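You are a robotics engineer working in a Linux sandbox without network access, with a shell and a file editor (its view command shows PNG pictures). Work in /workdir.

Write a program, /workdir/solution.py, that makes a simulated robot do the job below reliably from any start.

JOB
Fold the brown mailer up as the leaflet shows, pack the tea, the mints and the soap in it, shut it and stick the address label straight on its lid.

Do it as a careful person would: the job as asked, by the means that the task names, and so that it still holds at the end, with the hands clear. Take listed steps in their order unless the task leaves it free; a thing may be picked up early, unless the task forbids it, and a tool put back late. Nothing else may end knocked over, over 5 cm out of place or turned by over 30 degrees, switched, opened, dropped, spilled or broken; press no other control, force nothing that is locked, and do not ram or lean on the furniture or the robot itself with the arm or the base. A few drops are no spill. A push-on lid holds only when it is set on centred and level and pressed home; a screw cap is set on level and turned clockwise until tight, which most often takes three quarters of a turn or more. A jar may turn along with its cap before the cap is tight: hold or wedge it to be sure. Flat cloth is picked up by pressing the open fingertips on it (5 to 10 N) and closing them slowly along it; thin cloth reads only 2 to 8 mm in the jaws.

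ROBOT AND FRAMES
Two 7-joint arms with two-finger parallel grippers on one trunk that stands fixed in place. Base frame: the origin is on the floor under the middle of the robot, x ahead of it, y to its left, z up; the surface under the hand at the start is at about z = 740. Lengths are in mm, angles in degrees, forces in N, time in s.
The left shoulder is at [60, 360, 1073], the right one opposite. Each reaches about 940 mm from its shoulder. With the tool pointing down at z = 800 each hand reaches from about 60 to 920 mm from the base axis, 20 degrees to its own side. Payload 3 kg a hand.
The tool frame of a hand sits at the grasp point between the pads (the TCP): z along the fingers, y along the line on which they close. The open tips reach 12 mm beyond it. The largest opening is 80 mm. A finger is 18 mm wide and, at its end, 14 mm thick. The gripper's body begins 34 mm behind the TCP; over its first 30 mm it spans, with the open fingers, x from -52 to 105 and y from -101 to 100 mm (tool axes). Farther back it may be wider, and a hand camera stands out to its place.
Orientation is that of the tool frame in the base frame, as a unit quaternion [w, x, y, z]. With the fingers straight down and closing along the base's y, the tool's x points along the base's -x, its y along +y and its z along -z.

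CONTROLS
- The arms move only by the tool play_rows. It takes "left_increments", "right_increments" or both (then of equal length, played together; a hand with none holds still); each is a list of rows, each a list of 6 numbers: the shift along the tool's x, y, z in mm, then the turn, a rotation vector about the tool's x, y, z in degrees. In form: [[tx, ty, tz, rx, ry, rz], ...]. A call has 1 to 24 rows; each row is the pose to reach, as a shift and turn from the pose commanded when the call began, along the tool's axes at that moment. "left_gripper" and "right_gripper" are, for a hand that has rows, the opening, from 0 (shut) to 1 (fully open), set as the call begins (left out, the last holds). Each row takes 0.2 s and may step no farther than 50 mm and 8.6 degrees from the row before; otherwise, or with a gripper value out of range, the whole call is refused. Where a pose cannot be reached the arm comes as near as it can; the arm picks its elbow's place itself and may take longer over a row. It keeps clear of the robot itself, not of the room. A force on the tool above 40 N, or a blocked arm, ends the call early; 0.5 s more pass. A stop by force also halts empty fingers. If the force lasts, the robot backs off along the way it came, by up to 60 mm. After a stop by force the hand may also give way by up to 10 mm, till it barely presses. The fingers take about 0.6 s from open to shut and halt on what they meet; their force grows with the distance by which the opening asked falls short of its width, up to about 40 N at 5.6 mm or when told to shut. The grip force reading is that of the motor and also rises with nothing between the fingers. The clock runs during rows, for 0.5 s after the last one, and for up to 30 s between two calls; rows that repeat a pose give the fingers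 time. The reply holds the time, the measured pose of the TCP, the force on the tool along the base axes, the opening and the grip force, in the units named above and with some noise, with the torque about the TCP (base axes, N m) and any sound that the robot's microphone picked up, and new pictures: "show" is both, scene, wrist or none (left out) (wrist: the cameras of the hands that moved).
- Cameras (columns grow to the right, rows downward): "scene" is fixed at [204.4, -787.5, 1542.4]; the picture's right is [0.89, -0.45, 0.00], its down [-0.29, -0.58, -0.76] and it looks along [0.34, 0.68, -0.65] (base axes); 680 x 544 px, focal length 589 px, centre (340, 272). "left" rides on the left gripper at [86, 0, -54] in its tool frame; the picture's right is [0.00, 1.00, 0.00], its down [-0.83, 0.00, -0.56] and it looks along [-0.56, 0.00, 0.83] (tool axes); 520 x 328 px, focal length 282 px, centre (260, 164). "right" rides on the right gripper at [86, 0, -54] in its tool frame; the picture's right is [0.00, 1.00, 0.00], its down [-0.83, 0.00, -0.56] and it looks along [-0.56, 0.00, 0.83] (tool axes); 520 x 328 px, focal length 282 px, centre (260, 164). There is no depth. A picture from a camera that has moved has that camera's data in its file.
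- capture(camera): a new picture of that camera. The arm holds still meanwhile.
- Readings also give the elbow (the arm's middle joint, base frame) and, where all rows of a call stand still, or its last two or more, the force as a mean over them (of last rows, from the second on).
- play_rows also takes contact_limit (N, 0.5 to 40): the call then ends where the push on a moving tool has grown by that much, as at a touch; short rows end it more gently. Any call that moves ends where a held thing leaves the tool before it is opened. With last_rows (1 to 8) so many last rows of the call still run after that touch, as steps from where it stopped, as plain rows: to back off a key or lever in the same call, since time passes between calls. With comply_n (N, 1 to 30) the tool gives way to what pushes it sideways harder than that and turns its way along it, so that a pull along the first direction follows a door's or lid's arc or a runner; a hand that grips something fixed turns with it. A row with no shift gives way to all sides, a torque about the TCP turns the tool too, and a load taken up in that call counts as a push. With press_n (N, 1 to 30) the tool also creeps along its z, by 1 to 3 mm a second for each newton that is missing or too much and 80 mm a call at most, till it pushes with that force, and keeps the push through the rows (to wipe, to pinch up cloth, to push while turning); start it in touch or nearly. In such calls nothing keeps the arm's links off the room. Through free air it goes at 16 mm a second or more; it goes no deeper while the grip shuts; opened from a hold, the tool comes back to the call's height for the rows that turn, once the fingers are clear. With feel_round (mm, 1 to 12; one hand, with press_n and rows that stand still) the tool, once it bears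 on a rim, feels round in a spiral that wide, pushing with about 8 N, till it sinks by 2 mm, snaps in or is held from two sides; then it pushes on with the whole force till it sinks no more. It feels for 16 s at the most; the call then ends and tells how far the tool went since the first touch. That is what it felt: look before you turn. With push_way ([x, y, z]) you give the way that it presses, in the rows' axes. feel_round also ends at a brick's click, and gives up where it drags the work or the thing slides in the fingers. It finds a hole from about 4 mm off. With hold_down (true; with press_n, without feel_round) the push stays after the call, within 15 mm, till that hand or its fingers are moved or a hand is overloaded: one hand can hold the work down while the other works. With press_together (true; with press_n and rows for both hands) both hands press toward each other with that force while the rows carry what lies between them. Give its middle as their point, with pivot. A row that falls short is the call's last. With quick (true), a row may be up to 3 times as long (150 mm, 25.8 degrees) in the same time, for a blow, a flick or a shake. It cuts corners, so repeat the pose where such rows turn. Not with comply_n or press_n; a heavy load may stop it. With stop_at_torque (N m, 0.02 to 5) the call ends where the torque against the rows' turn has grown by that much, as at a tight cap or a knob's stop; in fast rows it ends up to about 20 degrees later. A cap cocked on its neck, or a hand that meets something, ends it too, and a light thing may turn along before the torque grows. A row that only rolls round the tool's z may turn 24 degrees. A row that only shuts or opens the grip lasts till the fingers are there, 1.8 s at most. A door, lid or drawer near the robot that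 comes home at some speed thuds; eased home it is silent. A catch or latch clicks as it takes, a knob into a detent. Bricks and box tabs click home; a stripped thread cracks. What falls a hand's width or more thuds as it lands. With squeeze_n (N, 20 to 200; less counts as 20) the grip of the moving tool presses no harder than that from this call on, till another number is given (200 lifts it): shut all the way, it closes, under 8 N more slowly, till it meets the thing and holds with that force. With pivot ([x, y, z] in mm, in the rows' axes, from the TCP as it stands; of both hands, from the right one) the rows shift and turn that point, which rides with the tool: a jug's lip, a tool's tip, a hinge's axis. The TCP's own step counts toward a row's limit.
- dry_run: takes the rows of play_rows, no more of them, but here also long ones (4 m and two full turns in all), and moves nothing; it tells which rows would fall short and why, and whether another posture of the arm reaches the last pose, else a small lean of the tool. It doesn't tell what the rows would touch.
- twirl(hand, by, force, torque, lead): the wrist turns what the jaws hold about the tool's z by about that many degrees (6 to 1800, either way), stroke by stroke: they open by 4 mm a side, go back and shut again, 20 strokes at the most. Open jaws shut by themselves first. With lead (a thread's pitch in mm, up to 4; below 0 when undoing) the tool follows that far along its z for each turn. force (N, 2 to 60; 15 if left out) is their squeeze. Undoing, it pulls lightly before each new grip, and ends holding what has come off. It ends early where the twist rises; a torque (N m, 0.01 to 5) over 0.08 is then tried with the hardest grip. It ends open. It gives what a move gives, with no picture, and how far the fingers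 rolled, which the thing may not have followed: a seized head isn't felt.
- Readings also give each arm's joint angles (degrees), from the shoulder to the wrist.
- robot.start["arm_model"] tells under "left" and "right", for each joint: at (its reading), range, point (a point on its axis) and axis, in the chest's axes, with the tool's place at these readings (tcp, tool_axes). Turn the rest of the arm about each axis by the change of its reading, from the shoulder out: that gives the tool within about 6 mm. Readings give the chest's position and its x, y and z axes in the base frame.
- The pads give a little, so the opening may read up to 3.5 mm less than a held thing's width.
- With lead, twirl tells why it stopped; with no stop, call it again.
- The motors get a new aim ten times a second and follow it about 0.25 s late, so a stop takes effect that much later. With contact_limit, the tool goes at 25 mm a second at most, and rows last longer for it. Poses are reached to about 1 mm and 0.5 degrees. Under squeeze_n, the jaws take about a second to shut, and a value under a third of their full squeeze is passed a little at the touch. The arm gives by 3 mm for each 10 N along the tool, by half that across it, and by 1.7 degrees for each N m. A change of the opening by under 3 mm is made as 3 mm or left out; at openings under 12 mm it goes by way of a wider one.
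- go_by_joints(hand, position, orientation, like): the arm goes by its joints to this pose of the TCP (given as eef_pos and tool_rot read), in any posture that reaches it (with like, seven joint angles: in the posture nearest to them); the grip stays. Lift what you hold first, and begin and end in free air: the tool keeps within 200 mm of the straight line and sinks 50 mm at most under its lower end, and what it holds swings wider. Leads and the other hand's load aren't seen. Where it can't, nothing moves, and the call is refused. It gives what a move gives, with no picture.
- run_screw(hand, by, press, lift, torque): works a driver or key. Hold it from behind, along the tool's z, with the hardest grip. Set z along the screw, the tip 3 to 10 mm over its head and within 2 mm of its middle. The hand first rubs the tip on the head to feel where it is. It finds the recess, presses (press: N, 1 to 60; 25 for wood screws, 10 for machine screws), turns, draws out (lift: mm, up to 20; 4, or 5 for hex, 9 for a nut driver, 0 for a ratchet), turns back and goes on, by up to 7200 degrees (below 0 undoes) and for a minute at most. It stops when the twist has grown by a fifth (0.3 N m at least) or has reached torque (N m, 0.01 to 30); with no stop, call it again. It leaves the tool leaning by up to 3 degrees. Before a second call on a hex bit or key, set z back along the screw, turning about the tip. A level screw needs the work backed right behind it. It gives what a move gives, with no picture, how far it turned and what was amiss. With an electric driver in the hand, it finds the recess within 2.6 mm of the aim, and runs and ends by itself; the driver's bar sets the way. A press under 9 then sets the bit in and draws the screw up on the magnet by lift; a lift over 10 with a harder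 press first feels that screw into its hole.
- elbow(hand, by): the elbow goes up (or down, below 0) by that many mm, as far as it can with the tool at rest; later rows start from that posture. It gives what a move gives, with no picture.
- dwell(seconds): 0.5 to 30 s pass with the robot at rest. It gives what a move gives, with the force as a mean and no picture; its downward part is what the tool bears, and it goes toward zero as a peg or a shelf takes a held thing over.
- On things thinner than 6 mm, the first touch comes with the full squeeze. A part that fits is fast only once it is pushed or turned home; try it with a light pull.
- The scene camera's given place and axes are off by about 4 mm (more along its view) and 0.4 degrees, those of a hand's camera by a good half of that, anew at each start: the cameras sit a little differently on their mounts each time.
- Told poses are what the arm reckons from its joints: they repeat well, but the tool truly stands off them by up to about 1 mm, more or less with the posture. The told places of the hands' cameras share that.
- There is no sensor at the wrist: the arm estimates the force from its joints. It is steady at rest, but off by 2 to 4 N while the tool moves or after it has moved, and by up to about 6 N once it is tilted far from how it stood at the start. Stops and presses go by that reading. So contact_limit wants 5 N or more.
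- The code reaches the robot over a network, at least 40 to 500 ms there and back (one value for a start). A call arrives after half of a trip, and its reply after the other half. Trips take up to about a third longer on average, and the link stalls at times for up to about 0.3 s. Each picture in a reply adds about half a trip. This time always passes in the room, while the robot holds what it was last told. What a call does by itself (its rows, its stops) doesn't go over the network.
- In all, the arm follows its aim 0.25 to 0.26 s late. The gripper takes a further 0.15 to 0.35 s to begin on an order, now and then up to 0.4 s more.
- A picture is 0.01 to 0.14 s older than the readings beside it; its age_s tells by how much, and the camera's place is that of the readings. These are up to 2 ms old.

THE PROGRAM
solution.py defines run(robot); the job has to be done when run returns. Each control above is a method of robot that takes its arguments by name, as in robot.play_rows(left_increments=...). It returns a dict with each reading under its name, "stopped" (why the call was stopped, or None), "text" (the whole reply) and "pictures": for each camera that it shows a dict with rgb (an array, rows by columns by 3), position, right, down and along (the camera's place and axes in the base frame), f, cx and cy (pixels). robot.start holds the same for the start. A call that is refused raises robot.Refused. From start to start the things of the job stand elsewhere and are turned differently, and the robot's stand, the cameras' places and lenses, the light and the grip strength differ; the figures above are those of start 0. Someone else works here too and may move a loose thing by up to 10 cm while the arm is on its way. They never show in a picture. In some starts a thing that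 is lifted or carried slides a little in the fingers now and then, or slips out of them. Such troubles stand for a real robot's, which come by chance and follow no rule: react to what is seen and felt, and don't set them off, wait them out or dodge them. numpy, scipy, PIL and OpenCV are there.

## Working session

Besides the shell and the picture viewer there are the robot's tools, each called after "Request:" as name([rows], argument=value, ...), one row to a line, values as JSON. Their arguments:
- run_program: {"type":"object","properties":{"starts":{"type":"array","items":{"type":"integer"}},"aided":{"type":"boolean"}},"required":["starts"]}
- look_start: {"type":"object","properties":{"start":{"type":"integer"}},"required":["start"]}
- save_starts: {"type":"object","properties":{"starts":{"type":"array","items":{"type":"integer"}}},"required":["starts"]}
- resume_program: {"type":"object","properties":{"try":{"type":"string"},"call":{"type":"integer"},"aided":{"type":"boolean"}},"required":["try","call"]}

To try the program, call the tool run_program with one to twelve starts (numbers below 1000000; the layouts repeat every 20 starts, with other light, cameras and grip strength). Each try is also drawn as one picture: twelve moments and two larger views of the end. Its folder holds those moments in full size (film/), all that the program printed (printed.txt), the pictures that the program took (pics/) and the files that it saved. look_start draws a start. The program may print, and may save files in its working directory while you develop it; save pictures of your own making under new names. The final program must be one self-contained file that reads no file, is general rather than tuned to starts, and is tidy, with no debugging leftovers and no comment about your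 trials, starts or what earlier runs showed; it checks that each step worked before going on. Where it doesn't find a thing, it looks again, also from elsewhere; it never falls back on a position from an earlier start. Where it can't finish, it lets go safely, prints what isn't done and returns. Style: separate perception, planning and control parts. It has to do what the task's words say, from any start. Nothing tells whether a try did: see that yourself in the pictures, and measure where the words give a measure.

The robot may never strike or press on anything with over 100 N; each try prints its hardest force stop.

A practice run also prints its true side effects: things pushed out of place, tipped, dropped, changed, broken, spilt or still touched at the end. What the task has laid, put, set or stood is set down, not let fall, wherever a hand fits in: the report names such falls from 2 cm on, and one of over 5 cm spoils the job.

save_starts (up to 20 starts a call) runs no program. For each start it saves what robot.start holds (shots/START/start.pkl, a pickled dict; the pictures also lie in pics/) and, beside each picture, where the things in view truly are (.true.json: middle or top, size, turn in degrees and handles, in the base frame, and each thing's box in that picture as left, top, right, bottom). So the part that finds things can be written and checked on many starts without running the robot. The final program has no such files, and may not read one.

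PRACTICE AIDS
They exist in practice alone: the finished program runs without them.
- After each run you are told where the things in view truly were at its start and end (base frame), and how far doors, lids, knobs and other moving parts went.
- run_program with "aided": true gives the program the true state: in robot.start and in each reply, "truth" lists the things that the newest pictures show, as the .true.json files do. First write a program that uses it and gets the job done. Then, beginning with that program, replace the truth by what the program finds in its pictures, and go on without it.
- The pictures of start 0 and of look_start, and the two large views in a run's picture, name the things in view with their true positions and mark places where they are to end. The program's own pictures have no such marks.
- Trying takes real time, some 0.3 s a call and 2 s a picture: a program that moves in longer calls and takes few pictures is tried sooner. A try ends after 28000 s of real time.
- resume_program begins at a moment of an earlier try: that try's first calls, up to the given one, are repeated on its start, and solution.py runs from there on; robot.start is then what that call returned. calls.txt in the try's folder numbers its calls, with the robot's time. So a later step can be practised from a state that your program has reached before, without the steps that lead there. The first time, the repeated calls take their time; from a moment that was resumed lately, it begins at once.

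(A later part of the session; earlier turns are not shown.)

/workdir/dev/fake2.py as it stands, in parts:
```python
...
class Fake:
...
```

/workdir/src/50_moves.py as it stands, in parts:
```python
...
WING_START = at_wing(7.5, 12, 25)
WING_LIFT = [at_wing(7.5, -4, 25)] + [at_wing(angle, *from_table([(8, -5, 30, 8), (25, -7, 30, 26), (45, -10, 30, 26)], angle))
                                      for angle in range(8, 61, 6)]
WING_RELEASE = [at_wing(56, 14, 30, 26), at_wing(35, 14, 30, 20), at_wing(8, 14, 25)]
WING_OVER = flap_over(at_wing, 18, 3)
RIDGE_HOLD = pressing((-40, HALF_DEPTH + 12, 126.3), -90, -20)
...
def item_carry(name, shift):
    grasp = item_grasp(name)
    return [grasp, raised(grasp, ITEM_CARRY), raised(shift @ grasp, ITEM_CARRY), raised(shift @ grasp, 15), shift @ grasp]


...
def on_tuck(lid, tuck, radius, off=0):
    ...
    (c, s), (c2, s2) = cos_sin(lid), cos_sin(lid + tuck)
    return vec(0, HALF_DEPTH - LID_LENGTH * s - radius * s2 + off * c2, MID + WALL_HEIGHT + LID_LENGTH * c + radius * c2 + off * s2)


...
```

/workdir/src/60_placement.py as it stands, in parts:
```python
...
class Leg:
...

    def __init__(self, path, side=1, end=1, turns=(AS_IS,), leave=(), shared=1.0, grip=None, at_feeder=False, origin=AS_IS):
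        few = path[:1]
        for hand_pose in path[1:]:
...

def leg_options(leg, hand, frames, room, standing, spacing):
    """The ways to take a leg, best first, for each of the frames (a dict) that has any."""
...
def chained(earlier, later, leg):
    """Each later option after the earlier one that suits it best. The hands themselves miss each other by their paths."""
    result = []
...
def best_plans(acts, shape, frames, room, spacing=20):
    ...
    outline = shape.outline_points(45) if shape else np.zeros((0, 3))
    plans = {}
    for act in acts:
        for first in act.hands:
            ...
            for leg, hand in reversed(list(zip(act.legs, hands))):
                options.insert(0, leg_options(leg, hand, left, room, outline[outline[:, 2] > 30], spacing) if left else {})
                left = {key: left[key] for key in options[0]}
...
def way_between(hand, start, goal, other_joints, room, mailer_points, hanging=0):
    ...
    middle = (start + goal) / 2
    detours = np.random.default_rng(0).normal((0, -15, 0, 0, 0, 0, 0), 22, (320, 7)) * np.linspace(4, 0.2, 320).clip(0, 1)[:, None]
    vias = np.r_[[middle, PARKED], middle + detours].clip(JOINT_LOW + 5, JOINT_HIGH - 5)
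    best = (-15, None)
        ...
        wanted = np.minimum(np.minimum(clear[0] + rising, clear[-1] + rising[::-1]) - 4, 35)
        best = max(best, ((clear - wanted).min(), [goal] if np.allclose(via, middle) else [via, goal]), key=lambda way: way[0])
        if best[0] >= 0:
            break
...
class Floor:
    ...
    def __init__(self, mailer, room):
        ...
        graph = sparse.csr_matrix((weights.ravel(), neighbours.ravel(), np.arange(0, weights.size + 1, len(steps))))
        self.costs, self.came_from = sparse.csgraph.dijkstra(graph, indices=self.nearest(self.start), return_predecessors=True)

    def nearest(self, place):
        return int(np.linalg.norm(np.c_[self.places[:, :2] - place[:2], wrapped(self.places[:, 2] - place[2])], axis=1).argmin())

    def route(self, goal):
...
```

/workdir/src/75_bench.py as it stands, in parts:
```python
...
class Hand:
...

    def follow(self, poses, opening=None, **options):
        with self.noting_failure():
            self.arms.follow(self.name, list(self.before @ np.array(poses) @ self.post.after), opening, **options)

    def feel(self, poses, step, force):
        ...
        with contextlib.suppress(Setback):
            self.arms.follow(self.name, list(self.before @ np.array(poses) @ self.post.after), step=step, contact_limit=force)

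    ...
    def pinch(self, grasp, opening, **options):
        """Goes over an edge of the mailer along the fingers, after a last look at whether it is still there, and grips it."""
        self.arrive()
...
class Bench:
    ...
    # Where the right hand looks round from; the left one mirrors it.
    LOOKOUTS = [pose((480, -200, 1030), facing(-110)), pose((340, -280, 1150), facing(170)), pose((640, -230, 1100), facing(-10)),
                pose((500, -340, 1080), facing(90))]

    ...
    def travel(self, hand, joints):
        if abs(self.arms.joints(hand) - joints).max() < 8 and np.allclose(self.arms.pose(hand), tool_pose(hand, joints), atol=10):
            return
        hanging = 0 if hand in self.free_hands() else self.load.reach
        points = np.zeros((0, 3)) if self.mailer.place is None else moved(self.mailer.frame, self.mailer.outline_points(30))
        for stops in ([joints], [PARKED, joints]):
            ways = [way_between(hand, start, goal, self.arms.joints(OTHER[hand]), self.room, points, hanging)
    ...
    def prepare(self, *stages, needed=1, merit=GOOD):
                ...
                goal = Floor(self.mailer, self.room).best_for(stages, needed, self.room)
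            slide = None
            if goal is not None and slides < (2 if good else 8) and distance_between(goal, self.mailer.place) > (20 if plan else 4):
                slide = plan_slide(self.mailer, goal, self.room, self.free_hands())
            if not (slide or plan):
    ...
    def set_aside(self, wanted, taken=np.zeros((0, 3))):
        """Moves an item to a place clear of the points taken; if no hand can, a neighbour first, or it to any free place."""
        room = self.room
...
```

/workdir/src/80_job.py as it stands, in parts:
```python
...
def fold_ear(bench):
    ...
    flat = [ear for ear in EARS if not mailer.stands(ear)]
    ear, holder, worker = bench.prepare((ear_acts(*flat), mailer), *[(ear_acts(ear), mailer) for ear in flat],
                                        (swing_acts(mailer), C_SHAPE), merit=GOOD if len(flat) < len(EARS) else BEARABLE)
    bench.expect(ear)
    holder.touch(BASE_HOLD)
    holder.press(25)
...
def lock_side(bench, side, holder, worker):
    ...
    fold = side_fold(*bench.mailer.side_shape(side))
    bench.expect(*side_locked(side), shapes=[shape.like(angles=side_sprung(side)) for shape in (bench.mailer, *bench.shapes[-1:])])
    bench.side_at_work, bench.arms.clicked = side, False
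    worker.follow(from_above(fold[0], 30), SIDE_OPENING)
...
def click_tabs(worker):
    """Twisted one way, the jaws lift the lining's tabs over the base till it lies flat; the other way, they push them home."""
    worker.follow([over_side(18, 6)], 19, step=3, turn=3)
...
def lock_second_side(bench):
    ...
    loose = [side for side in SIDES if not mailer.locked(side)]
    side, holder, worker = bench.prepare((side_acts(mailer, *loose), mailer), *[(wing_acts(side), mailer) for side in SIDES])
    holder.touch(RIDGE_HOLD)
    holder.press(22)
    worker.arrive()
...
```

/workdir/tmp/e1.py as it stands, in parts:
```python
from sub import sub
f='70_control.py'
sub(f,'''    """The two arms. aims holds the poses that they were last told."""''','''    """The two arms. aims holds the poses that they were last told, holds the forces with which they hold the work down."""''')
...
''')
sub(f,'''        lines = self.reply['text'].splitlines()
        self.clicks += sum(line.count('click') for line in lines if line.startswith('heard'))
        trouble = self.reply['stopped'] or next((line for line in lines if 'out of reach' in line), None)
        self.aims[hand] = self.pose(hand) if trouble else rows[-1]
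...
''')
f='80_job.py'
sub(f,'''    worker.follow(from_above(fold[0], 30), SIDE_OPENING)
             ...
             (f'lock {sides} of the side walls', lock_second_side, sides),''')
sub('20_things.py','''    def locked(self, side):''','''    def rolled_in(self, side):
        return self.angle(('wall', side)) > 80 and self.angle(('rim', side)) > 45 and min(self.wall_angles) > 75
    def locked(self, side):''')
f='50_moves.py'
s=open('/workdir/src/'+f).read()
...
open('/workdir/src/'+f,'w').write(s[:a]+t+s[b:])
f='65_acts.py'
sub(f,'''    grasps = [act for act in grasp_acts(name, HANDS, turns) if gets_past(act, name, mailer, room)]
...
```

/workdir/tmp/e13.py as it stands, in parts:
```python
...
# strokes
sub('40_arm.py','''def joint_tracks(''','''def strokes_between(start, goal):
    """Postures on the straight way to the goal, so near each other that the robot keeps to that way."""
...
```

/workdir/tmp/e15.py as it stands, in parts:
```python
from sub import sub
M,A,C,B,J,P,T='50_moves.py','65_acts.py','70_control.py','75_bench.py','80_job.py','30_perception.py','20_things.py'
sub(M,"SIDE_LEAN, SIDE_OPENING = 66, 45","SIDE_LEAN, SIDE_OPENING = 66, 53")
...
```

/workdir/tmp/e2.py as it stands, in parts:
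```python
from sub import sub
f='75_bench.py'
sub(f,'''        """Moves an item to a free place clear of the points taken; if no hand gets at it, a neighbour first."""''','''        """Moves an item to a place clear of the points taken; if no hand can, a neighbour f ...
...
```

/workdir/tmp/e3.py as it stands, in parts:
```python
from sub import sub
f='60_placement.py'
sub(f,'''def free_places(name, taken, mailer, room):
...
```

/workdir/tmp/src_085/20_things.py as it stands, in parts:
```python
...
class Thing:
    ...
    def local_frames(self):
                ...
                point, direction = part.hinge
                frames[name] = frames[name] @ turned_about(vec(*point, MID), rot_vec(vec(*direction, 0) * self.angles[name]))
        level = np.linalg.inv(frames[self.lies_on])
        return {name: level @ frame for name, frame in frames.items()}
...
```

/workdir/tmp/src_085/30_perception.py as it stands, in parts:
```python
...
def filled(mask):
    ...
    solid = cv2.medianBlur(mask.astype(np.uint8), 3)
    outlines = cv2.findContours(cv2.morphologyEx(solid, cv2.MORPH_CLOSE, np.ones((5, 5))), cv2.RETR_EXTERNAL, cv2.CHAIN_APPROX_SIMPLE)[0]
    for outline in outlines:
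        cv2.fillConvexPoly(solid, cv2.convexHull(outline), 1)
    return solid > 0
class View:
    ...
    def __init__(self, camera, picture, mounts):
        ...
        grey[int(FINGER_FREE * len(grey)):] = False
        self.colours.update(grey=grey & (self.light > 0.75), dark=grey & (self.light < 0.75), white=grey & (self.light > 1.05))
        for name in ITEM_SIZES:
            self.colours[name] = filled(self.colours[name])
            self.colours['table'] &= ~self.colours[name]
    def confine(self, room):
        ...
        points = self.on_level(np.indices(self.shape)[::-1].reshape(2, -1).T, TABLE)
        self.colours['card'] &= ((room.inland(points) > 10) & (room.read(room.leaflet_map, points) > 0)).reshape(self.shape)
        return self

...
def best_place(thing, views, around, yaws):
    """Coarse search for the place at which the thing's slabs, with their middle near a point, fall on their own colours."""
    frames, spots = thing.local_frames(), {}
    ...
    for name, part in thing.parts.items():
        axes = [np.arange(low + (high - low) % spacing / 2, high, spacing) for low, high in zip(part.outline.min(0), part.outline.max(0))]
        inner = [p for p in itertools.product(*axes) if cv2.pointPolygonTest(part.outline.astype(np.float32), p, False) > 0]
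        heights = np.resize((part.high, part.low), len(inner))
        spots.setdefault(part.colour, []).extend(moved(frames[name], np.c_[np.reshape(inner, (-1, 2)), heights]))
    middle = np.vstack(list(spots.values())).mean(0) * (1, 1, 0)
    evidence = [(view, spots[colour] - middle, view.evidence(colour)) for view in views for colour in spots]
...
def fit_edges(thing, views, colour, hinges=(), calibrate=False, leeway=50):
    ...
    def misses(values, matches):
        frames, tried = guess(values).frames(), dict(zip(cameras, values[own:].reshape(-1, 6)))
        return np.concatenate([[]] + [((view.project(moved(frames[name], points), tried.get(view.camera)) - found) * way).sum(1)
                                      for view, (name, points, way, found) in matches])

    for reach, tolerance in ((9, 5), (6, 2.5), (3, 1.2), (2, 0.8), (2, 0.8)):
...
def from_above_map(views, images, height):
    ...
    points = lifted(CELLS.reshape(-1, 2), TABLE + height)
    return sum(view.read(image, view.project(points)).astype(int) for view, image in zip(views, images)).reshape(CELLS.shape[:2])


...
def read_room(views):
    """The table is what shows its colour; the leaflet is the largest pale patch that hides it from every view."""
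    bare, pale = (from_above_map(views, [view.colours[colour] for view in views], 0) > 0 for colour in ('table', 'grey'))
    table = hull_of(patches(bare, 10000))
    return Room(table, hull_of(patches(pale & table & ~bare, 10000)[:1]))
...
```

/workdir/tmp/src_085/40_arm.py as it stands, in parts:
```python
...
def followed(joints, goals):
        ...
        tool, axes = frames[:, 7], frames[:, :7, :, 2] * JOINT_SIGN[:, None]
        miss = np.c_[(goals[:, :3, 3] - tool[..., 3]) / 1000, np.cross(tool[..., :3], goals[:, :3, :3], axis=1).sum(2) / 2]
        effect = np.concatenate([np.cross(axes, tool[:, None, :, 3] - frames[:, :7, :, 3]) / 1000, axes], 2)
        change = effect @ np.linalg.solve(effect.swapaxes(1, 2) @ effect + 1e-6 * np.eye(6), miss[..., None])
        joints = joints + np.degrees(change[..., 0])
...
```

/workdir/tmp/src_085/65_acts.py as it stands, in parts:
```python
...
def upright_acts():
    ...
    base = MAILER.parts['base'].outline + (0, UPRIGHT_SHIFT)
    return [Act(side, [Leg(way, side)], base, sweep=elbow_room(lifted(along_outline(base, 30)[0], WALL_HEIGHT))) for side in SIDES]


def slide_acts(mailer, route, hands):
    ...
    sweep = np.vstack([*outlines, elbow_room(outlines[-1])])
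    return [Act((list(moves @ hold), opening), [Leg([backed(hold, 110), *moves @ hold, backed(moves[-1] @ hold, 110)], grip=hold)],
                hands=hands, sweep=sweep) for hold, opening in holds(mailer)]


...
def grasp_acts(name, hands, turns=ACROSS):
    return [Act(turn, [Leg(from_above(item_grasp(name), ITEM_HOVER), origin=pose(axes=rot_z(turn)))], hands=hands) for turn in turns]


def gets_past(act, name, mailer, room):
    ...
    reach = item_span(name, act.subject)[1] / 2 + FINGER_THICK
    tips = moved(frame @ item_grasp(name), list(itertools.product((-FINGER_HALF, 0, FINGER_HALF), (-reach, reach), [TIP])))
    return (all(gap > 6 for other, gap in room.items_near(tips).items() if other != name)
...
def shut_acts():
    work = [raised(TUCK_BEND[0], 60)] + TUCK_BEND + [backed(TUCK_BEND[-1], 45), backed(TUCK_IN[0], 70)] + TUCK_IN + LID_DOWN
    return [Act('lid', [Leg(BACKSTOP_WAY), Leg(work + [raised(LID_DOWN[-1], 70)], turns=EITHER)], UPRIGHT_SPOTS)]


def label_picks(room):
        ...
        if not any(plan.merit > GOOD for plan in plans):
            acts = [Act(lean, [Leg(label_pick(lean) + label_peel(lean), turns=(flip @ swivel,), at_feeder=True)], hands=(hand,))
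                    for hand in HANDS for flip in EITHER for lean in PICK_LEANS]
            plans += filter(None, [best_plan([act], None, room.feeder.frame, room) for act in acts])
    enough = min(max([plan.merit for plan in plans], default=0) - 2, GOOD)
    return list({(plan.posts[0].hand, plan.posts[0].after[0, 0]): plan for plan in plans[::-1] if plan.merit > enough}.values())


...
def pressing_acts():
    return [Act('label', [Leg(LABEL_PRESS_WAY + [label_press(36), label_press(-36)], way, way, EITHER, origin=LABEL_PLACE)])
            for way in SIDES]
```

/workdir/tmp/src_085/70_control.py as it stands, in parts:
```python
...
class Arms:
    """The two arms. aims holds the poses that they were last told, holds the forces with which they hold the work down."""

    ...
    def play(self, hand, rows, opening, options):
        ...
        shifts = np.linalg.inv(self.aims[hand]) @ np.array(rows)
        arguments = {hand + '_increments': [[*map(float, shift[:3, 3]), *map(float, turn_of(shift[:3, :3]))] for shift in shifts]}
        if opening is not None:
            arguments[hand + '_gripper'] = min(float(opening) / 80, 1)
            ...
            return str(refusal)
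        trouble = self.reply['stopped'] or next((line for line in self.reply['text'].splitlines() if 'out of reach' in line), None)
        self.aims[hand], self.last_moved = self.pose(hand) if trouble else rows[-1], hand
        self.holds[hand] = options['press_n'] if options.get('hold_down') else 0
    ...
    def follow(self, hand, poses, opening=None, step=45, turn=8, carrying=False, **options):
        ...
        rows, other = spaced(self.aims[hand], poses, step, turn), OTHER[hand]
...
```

```bash
cd /workdir/tmp && cat > e4.py <<'E'
from sub import sub
sub('20_things.py','''                frames[name] = frames[name] @ turned_about(vec(*point, MID), rot_vec(vec(*direction, 0) * self.angles[name]))
''','''                bend = rot_vec(vec(*direction, 0) * self.angles[name])
                frames[name] = frames[name] @ turned_about(vec(*point, MID), bend)
''')
f='30_perception.py'
sub(f,'''    outlines = cv2.findContours(cv2.morphologyEx(solid, cv2.MORPH_CLOSE, np.ones((5, 5))), cv2.RETR_EXTERNAL, cv2.CHAIN_APPROX_SIMPLE)[0]
    for outline in outlines:
''','''    closed = cv2.morphologyEx(solid, cv2.MORPH_CLOSE, np.ones((5, 5)))
    for outline in cv2.findContours(closed, cv2.RETR_EXTERNAL, cv2.CHAIN_APPROX_SIMPLE)[0]:
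''')
sub(f,'''        self.colours.update(grey=grey & (self.light > 0.75), dark=grey & (self.light < 0.75), white=grey & (self.light > 1.05))
''','''        self.colours.update(grey=grey & (self.light > 0.75), dark=grey & (self.light < 0.75),
                            white=grey & (self.light > 1.05))
''')
sub(f,'''        self.colours['card'] &= ((room.inland(points) > 10) & (room.read(room.leaflet_map, points) > 0)).reshape(self.shape)
''','''        on_table = (room.inland(points) > 10) & (room.read(room.leaflet_map, points) > 0)
        self.colours['card'] &= on_table.reshape(self.shape)
''')
sub(f,'''"""Coarse search for the place at which the thing's slabs, with their middle near a point, fall on their own colours."""''','''"""Coarse search for the place at which the slabs, with their middle near a point, fall on their own colours."""''')
sub(f,'''        axes = [np.arange(low + (high - low) % spacing / 2, high, spacing) for low, high in zip(part.outline.min(0), part.outline.max(0))]
        inner = [p for p in itertools.product(*axes) if cv2.pointPolygonTest(part.outline.astype(np.float32), p, False) > 0]
''','''        axes = [np.arange(low + (high - low) % spacing / 2, high, spacing)
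                for low, high in zip(part.outline.min(0), part.outline.max(0))]
        inner = [point for point in itertools.product(*axes)
                 if cv2.pointPolygonTest(part.outline.astype(np.float32), point, False) > 0]
''')
sub(f,'''        return np.concatenate([[]] + [((view.project(moved(frames[name], points), tried.get(view.camera)) - found) * way).sum(1)
                                      for view, (name, points, way, found) in matches])
''','''        each = [((view.project(moved(frames[name], points), tried.get(view.camera)) - found) * way).sum(1)
                for view, (name, points, way, found) in matches]
        return np.concatenate([[], *each])
''')
sub(f,'''    return sum(view.read(image, view.project(points)).astype(int) for view, image in zip(views, images)).reshape(CELLS.shape[:2])
''','''    total = sum(view.read(image, view.project(points)).astype(int) for view, image in zip(views, images))
    return total.reshape(CELLS.shape[:2])
''')
sub(f,'''for view in views], 0) > 0 for colour in ('table', 'grey'))''','''for view in views], 0) > 0
                  for colour in ('table', 'grey'))''')
sub('40_arm.py','''        miss = np.c_[(goals[:, :3, 3] - tool[..., 3]) / 1000, np.cross(tool[..., :3], goals[:, :3, :3], axis=1).sum(2) / 2]
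''','''        miss = np.c_[(goals[:, :3, 3] - tool[..., 3]) / 1000,
                     np.cross(tool[..., :3], goals[:, :3, :3], axis=1).sum(2) / 2]
''')
f='50_moves.py'
sub(f,'''WING_LIFT = [at_wing(7.5, -4, 25)] + [at_wing(angle, *from_table([(8, -5, 30, 8), (25, -7, 30, 26), (45, -10, 30, 26)], angle))
                                      for angle in range(8, 61, 6)]
''','''WING_LIFT = [at_wing(7.5, -4, 25)] + [
    at_wing(angle, *from_table([(8, -5, 30, 8), (25, -7, 30, 26), (45, -10, 30, 26)], angle))
    for angle in range(8, 61, 6)]
''')
sub(f,'''    return [grasp, raised(grasp, ITEM_CARRY), raised(shift @ grasp, ITEM_CARRY), raised(shift @ grasp, 15), shift @ grasp]
''','''    release = shift @ grasp
    return [grasp, raised(grasp, ITEM_CARRY), raised(release, ITEM_CARRY), raised(release, 15), release]
''')
sub(f,'''+ off * c2, MID + WALL_HEIGHT + LID_LENGTH * c + radius * c2 + off * s2)''','''+ off * c2,
               MID + WALL_HEIGHT + LID_LENGTH * c + radius * c2 + off * s2)''')
f='60_placement.py'
sub(f,'''grip=None, at_feeder=False, origin=AS_IS):''','''grip=None, at_feeder=False,
                 origin=AS_IS):''')
sub(f,'''The hands themselves miss each other by their paths."""''','''The hands miss each other by their paths."""''')
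sub(f,'''    plans = {}
    for act in acts:''','''    standing, plans = outline[outline[:, 2] > 30], {}
    for act in acts:''')
sub(f,'''room, outline[outline[:, 2] > 30], spacing)''','''room, standing, spacing)''')
sub(f,'''    detours = np.random.default_rng(0).normal((0, -15, 0, 0, 0, 0, 0), 22, (320, 7)) * np.linspace(4, 0.2, 320).clip(0, 1)[:, None]
''','''    sizes = np.linspace(4, 0.2, 320).clip(0, 1)[:, None]
    detours = sizes * np.random.default_rng(0).normal((0, -15, 0, 0, 0, 0, 0), 22, (len(sizes), 7))
''')
sub(f,'''        best = max(best, ((clear - wanted).min(), [goal] if np.allclose(via, middle) else [via, goal]), key=lambda way: way[0])
''','''        postures = [goal] if np.allclose(via, middle) else [via, goal]
        best = max(best, ((clear - wanted).min(), postures), key=lambda way: way[0])
''')
sub(f,'''indices=self.nearest(self.start), return_predecessors=True)''','''indices=self.nearest(self.start),
                                                             return_predecessors=True)''')
sub(f,'''        return int(np.linalg.norm(np.c_[self.places[:, :2] - place[:2], wrapped(self.places[:, 2] - place[2])], axis=1).argmin())
''','''        offsets = np.c_[self.places[:, :2] - place[:2], wrapped(self.places[:, 2] - place[2])]
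        return int(np.linalg.norm(offsets, axis=1).argmin())
''')
f='65_acts.py'
sub(f,'''    return [Act(side, [Leg(way, side)], base, sweep=elbow_room(lifted(along_outline(base, 30)[0], WALL_HEIGHT))) for side in SIDES]
''','''    sweep = elbow_room(lifted(along_outline(base, 30)[0], WALL_HEIGHT))
    return [Act(side, [Leg(way, side)], base, sweep=sweep) for side in SIDES]
''')
sub(f,'''    return [Act((list(moves @ hold), opening), [Leg([backed(hold, 110), *moves @ hold, backed(moves[-1] @ hold, 110)], grip=hold)],
''','''    return [Act((list(moves @ hold), opening),
                [Leg([backed(hold, 110), *moves @ hold, backed(moves[-1] @ hold, 110)], grip=hold)],
''')
sub(f,'''hands=hands) for turn in turns]''','''hands=hands)
            for turn in turns]''')
sub(f,'''list(itertools.product((-FINGER_HALF, 0, FINGER_HALF), (-reach, reach), [TIP])))''','''[(x * FINGER_HALF, y * reach, TIP) for x in (-1, 0, 1) for y in SIDES])''')
sub(f,'''    work = [raised(TUCK_BEND[0], 60)] + TUCK_BEND + [backed(TUCK_BEND[-1], 45), backed(TUCK_IN[0], 70)] + TUCK_IN + LID_DOWN
    return [Act('lid', [Leg(BACKSTOP_WAY), Leg(work + [raised(LID_DOWN[-1], 70)], turns=EITHER)], UPRIGHT_SPOTS)]
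''','''    work = [raised(TUCK_BEND[0], 60), *TUCK_BEND, backed(TUCK_BEND[-1], 45),
            backed(TUCK_IN[0], 70), *TUCK_IN, *LID_DOWN, raised(LID_DOWN[-1], 70)]
    return [Act('lid', [Leg(BACKSTOP_WAY), Leg(work, turns=EITHER)], UPRIGHT_SPOTS)]
''')
sub(f,'''at_feeder=True)], hands=(hand,))
                    for hand in HANDS for flip in EITHER for lean in PICK_LEANS]''','''at_feeder=True)],
                        hands=(hand,)) for hand in HANDS for flip in EITHER for lean in PICK_LEANS]''')
sub(f,'''    return list({(plan.posts[0].hand, plan.posts[0].after[0, 0]): plan for plan in plans[::-1] if plan.merit > enough}.values())
''','''    distinct = {(plan.posts[0].hand, plan.posts[0].after[0, 0]): plan for plan in plans[::-1] if plan.merit > enough}
    return list(distinct.values())
''')
sub(f,'''    return [Act('label', [Leg(LABEL_PRESS_WAY + [label_press(36), label_press(-36)], way, way, EITHER, origin=LABEL_PLACE)])
            for way in SIDES]''','''    work = LABEL_PRESS_WAY + [label_press(36), label_press(-36)]
    return [Act('label', [Leg(work, way, way, EITHER, origin=LABEL_PLACE)]) for way in SIDES]''')
f='70_control.py'
sub(f,'''"""The two arms. aims holds the poses that they were last told, holds the forces with which they hold the work down."""''','''"""The two arms, the poses that they were last told (aims) and the forces with which they hold the work down."""''')
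sub(f,'''        arguments = {hand + '_increments': [[*map(float, shift[:3, 3]), *map(float, turn_of(shift[:3, :3]))] for shift in shifts]}
''','''        arguments = {hand + '_increments': np.c_[shifts[:, :3, 3], turn_of(shifts[:, :3, :3])].tolist()}
''')
sub(f,'''        trouble = self.reply['stopped'] or next((line for line in self.reply['text'].splitlines() if 'out of reach' in line), None)
''','''        lines = self.reply['text'].splitlines()
        trouble = self.reply['stopped'] or next((line for line in lines if 'out of reach' in line), None)
''')
sub(f,'''"""Takes the hand through the poses, in rows of at most this step and turn. A hold that a jolt ends is taken anew."""''','''"""Takes the hand through the poses in rows of at most this step and turn; renews a hold that a jolt ends."""''')
f='75_bench.py'
sub(f,'''    def follow(self, poses, opening=None, **options):
        with self.noting_failure():
            self.arms.follow(self.name, list(self.before @ np.array(poses) @ self.post.after), opening, **options)
''','''    def placed(self, poses):
        return list(self.before @ np.array(poses) @ self.post.after)

    def follow(self, poses, opening=None, **options):
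        with self.noting_failure():
            self.arms.follow(self.name, self.placed(poses), opening, **options)
''')
sub(f,'''list(self.before @ np.array(poses) @ self.post.after), step=step''','''self.placed(poses), step=step''')
sub(f,'''"""Goes over an edge of the mailer along the fingers, after a last look at whether it is still there, and grips it."""''','''"""Goes over an edge of the mailer, after a last look at whether it is still there, and grips it."""''')
sub(f,'''facing(170)), pose((640, -230, 1100), facing(-10)),
                pose((500''','''facing(170)),
                pose((640, -230, 1100), facing(-10)), pose((500''')
sub(f,'''        if abs(self.arms.joints(hand) - joints).max() < 8 and np.allclose(self.arms.pose(hand), tool_pose(hand, joints), atol=10):
''','''        if (np.allclose(self.arms.joints(hand), joints, atol=8)
                and np.allclose(self.arms.pose(hand), tool_pose(hand, joints), atol=10)):
''')
sub(f,'''        hanging = 0 if hand in self.free_hands() else self.load.reach
        points = np.zeros((0, 3)) if self.mailer.place is None else moved(self.mailer.frame, self.mailer.outline_points(30))
''','''        mailer, hanging = self.mailer, 0 if hand in self.free_hands() else self.load.reach
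        points = np.zeros((0, 3)) if mailer.place is None else moved(mailer.frame, mailer.outline_points(30))
''')
sub(f,'''            slide = None
            if goal is not None and slides < (2 if good else 8) and distance_between(goal, self.mailer.place) > (20 if plan else 4):
''','''            slide, way_to_go = None, 0 if goal is None else distance_between(goal, self.mailer.place)
            if way_to_go > (20 if plan else 4) and slides < (2 if good else 8):
''')
sub(f,'''"""Moves an item to a place clear of the points taken; if no hand can, a neighbour first, or it to any free place."""''','''"""Moves an item clear of the points taken; if no hand can, a neighbour first, or else it to any free place."""''')
f='80_job.py'
sub(f,'''    ear, holder, worker = bench.prepare((ear_acts(*flat), mailer), *[(ear_acts(ear), mailer) for ear in flat],
                                        (swing_acts(mailer), C_SHAPE), merit=GOOD if len(flat) < len(EARS) else BEARABLE)
''','''    ear, holder, worker = bench.prepare(
        (ear_acts(*flat), mailer), *[(ear_acts(ear), mailer) for ear in flat], (swing_acts(mailer), C_SHAPE),
        merit=GOOD if len(flat) < len(EARS) else BEARABLE)
''')
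sub(f,'''    bench.expect(*side_locked(side), shapes=[shape.like(angles=side_sprung(side)) for shape in (bench.mailer, *bench.shapes[-1:])])
''','''    sprung = [shape.like(angles=side_sprung(side)) for shape in (bench.mailer, *bench.shapes[-1:])]
    bench.expect(*side_locked(side), shapes=sprung)
''')
sub(f,'''"""Twisted one way, the jaws lift the lining's tabs over the base till it lies flat; the other way, they push them home."""''','''"""Twisted one way, the jaws lift the lining's tabs over the base; twisted the other way, they push them home."""''')
sub(f,'''    side, holder, worker = bench.prepare((side_acts(mailer, *loose), mailer), *[(wing_acts(side), mailer) for side in SIDES])
''','''    side, holder, worker = bench.prepare(
        (side_acts(mailer, *loose), mailer), *[(wing_acts(side), mailer) for side in SIDES])
''')
E
python e4.py; cd ..; ./build; python tmp/unused.py; awk 'length>120{print FILENAME":"FNR": "$0}' src/*.py; ./dv; time tmp/fkall.sh; grep -h "PRINT\|GAP\|Trace" tmp/fk/*.txt | cut -c1-150 | sort | uniq -c | sort -rn | head; grep -h END tmp/fk/*.txt | awk '{printf "%s %s; ",$2,$4}'
```

```text
unused def run
undefined {'setback', 'refusal'}
Still running in the background as job /tmp/bash_jobs.1000/7492fa8ab3a3 (pid 7001).
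```

```bash
cd /workdir; cat /tmp/bash_jobs.1000/7492fa8ab3a3/stdout; ./build; cp solution.py tmp/final_a.py; cp -r src tmp/src_final_a
```

```text
unused def run
undefined {'setback', 'refusal'}
      1    GAP -4 ['follow1657', 'touch1670', 'fold_ear1988']
      1    GAP -10 ['follow1657', 'touch1670', 'fold_ear1988']
#367 real=40; #385 real=40; #449 real=95; #404 real=51; #449 real=119; #426 real=86; #441 real=87; #394 real=43; #418 real=130; #385 real=45; #360 real=42; #392 real=88; #442 real=120; #421 real=125; #378 real=44; #438 real=95; #406 real=103; #357 real=35; #425 real=79; #390 real=105; 
```

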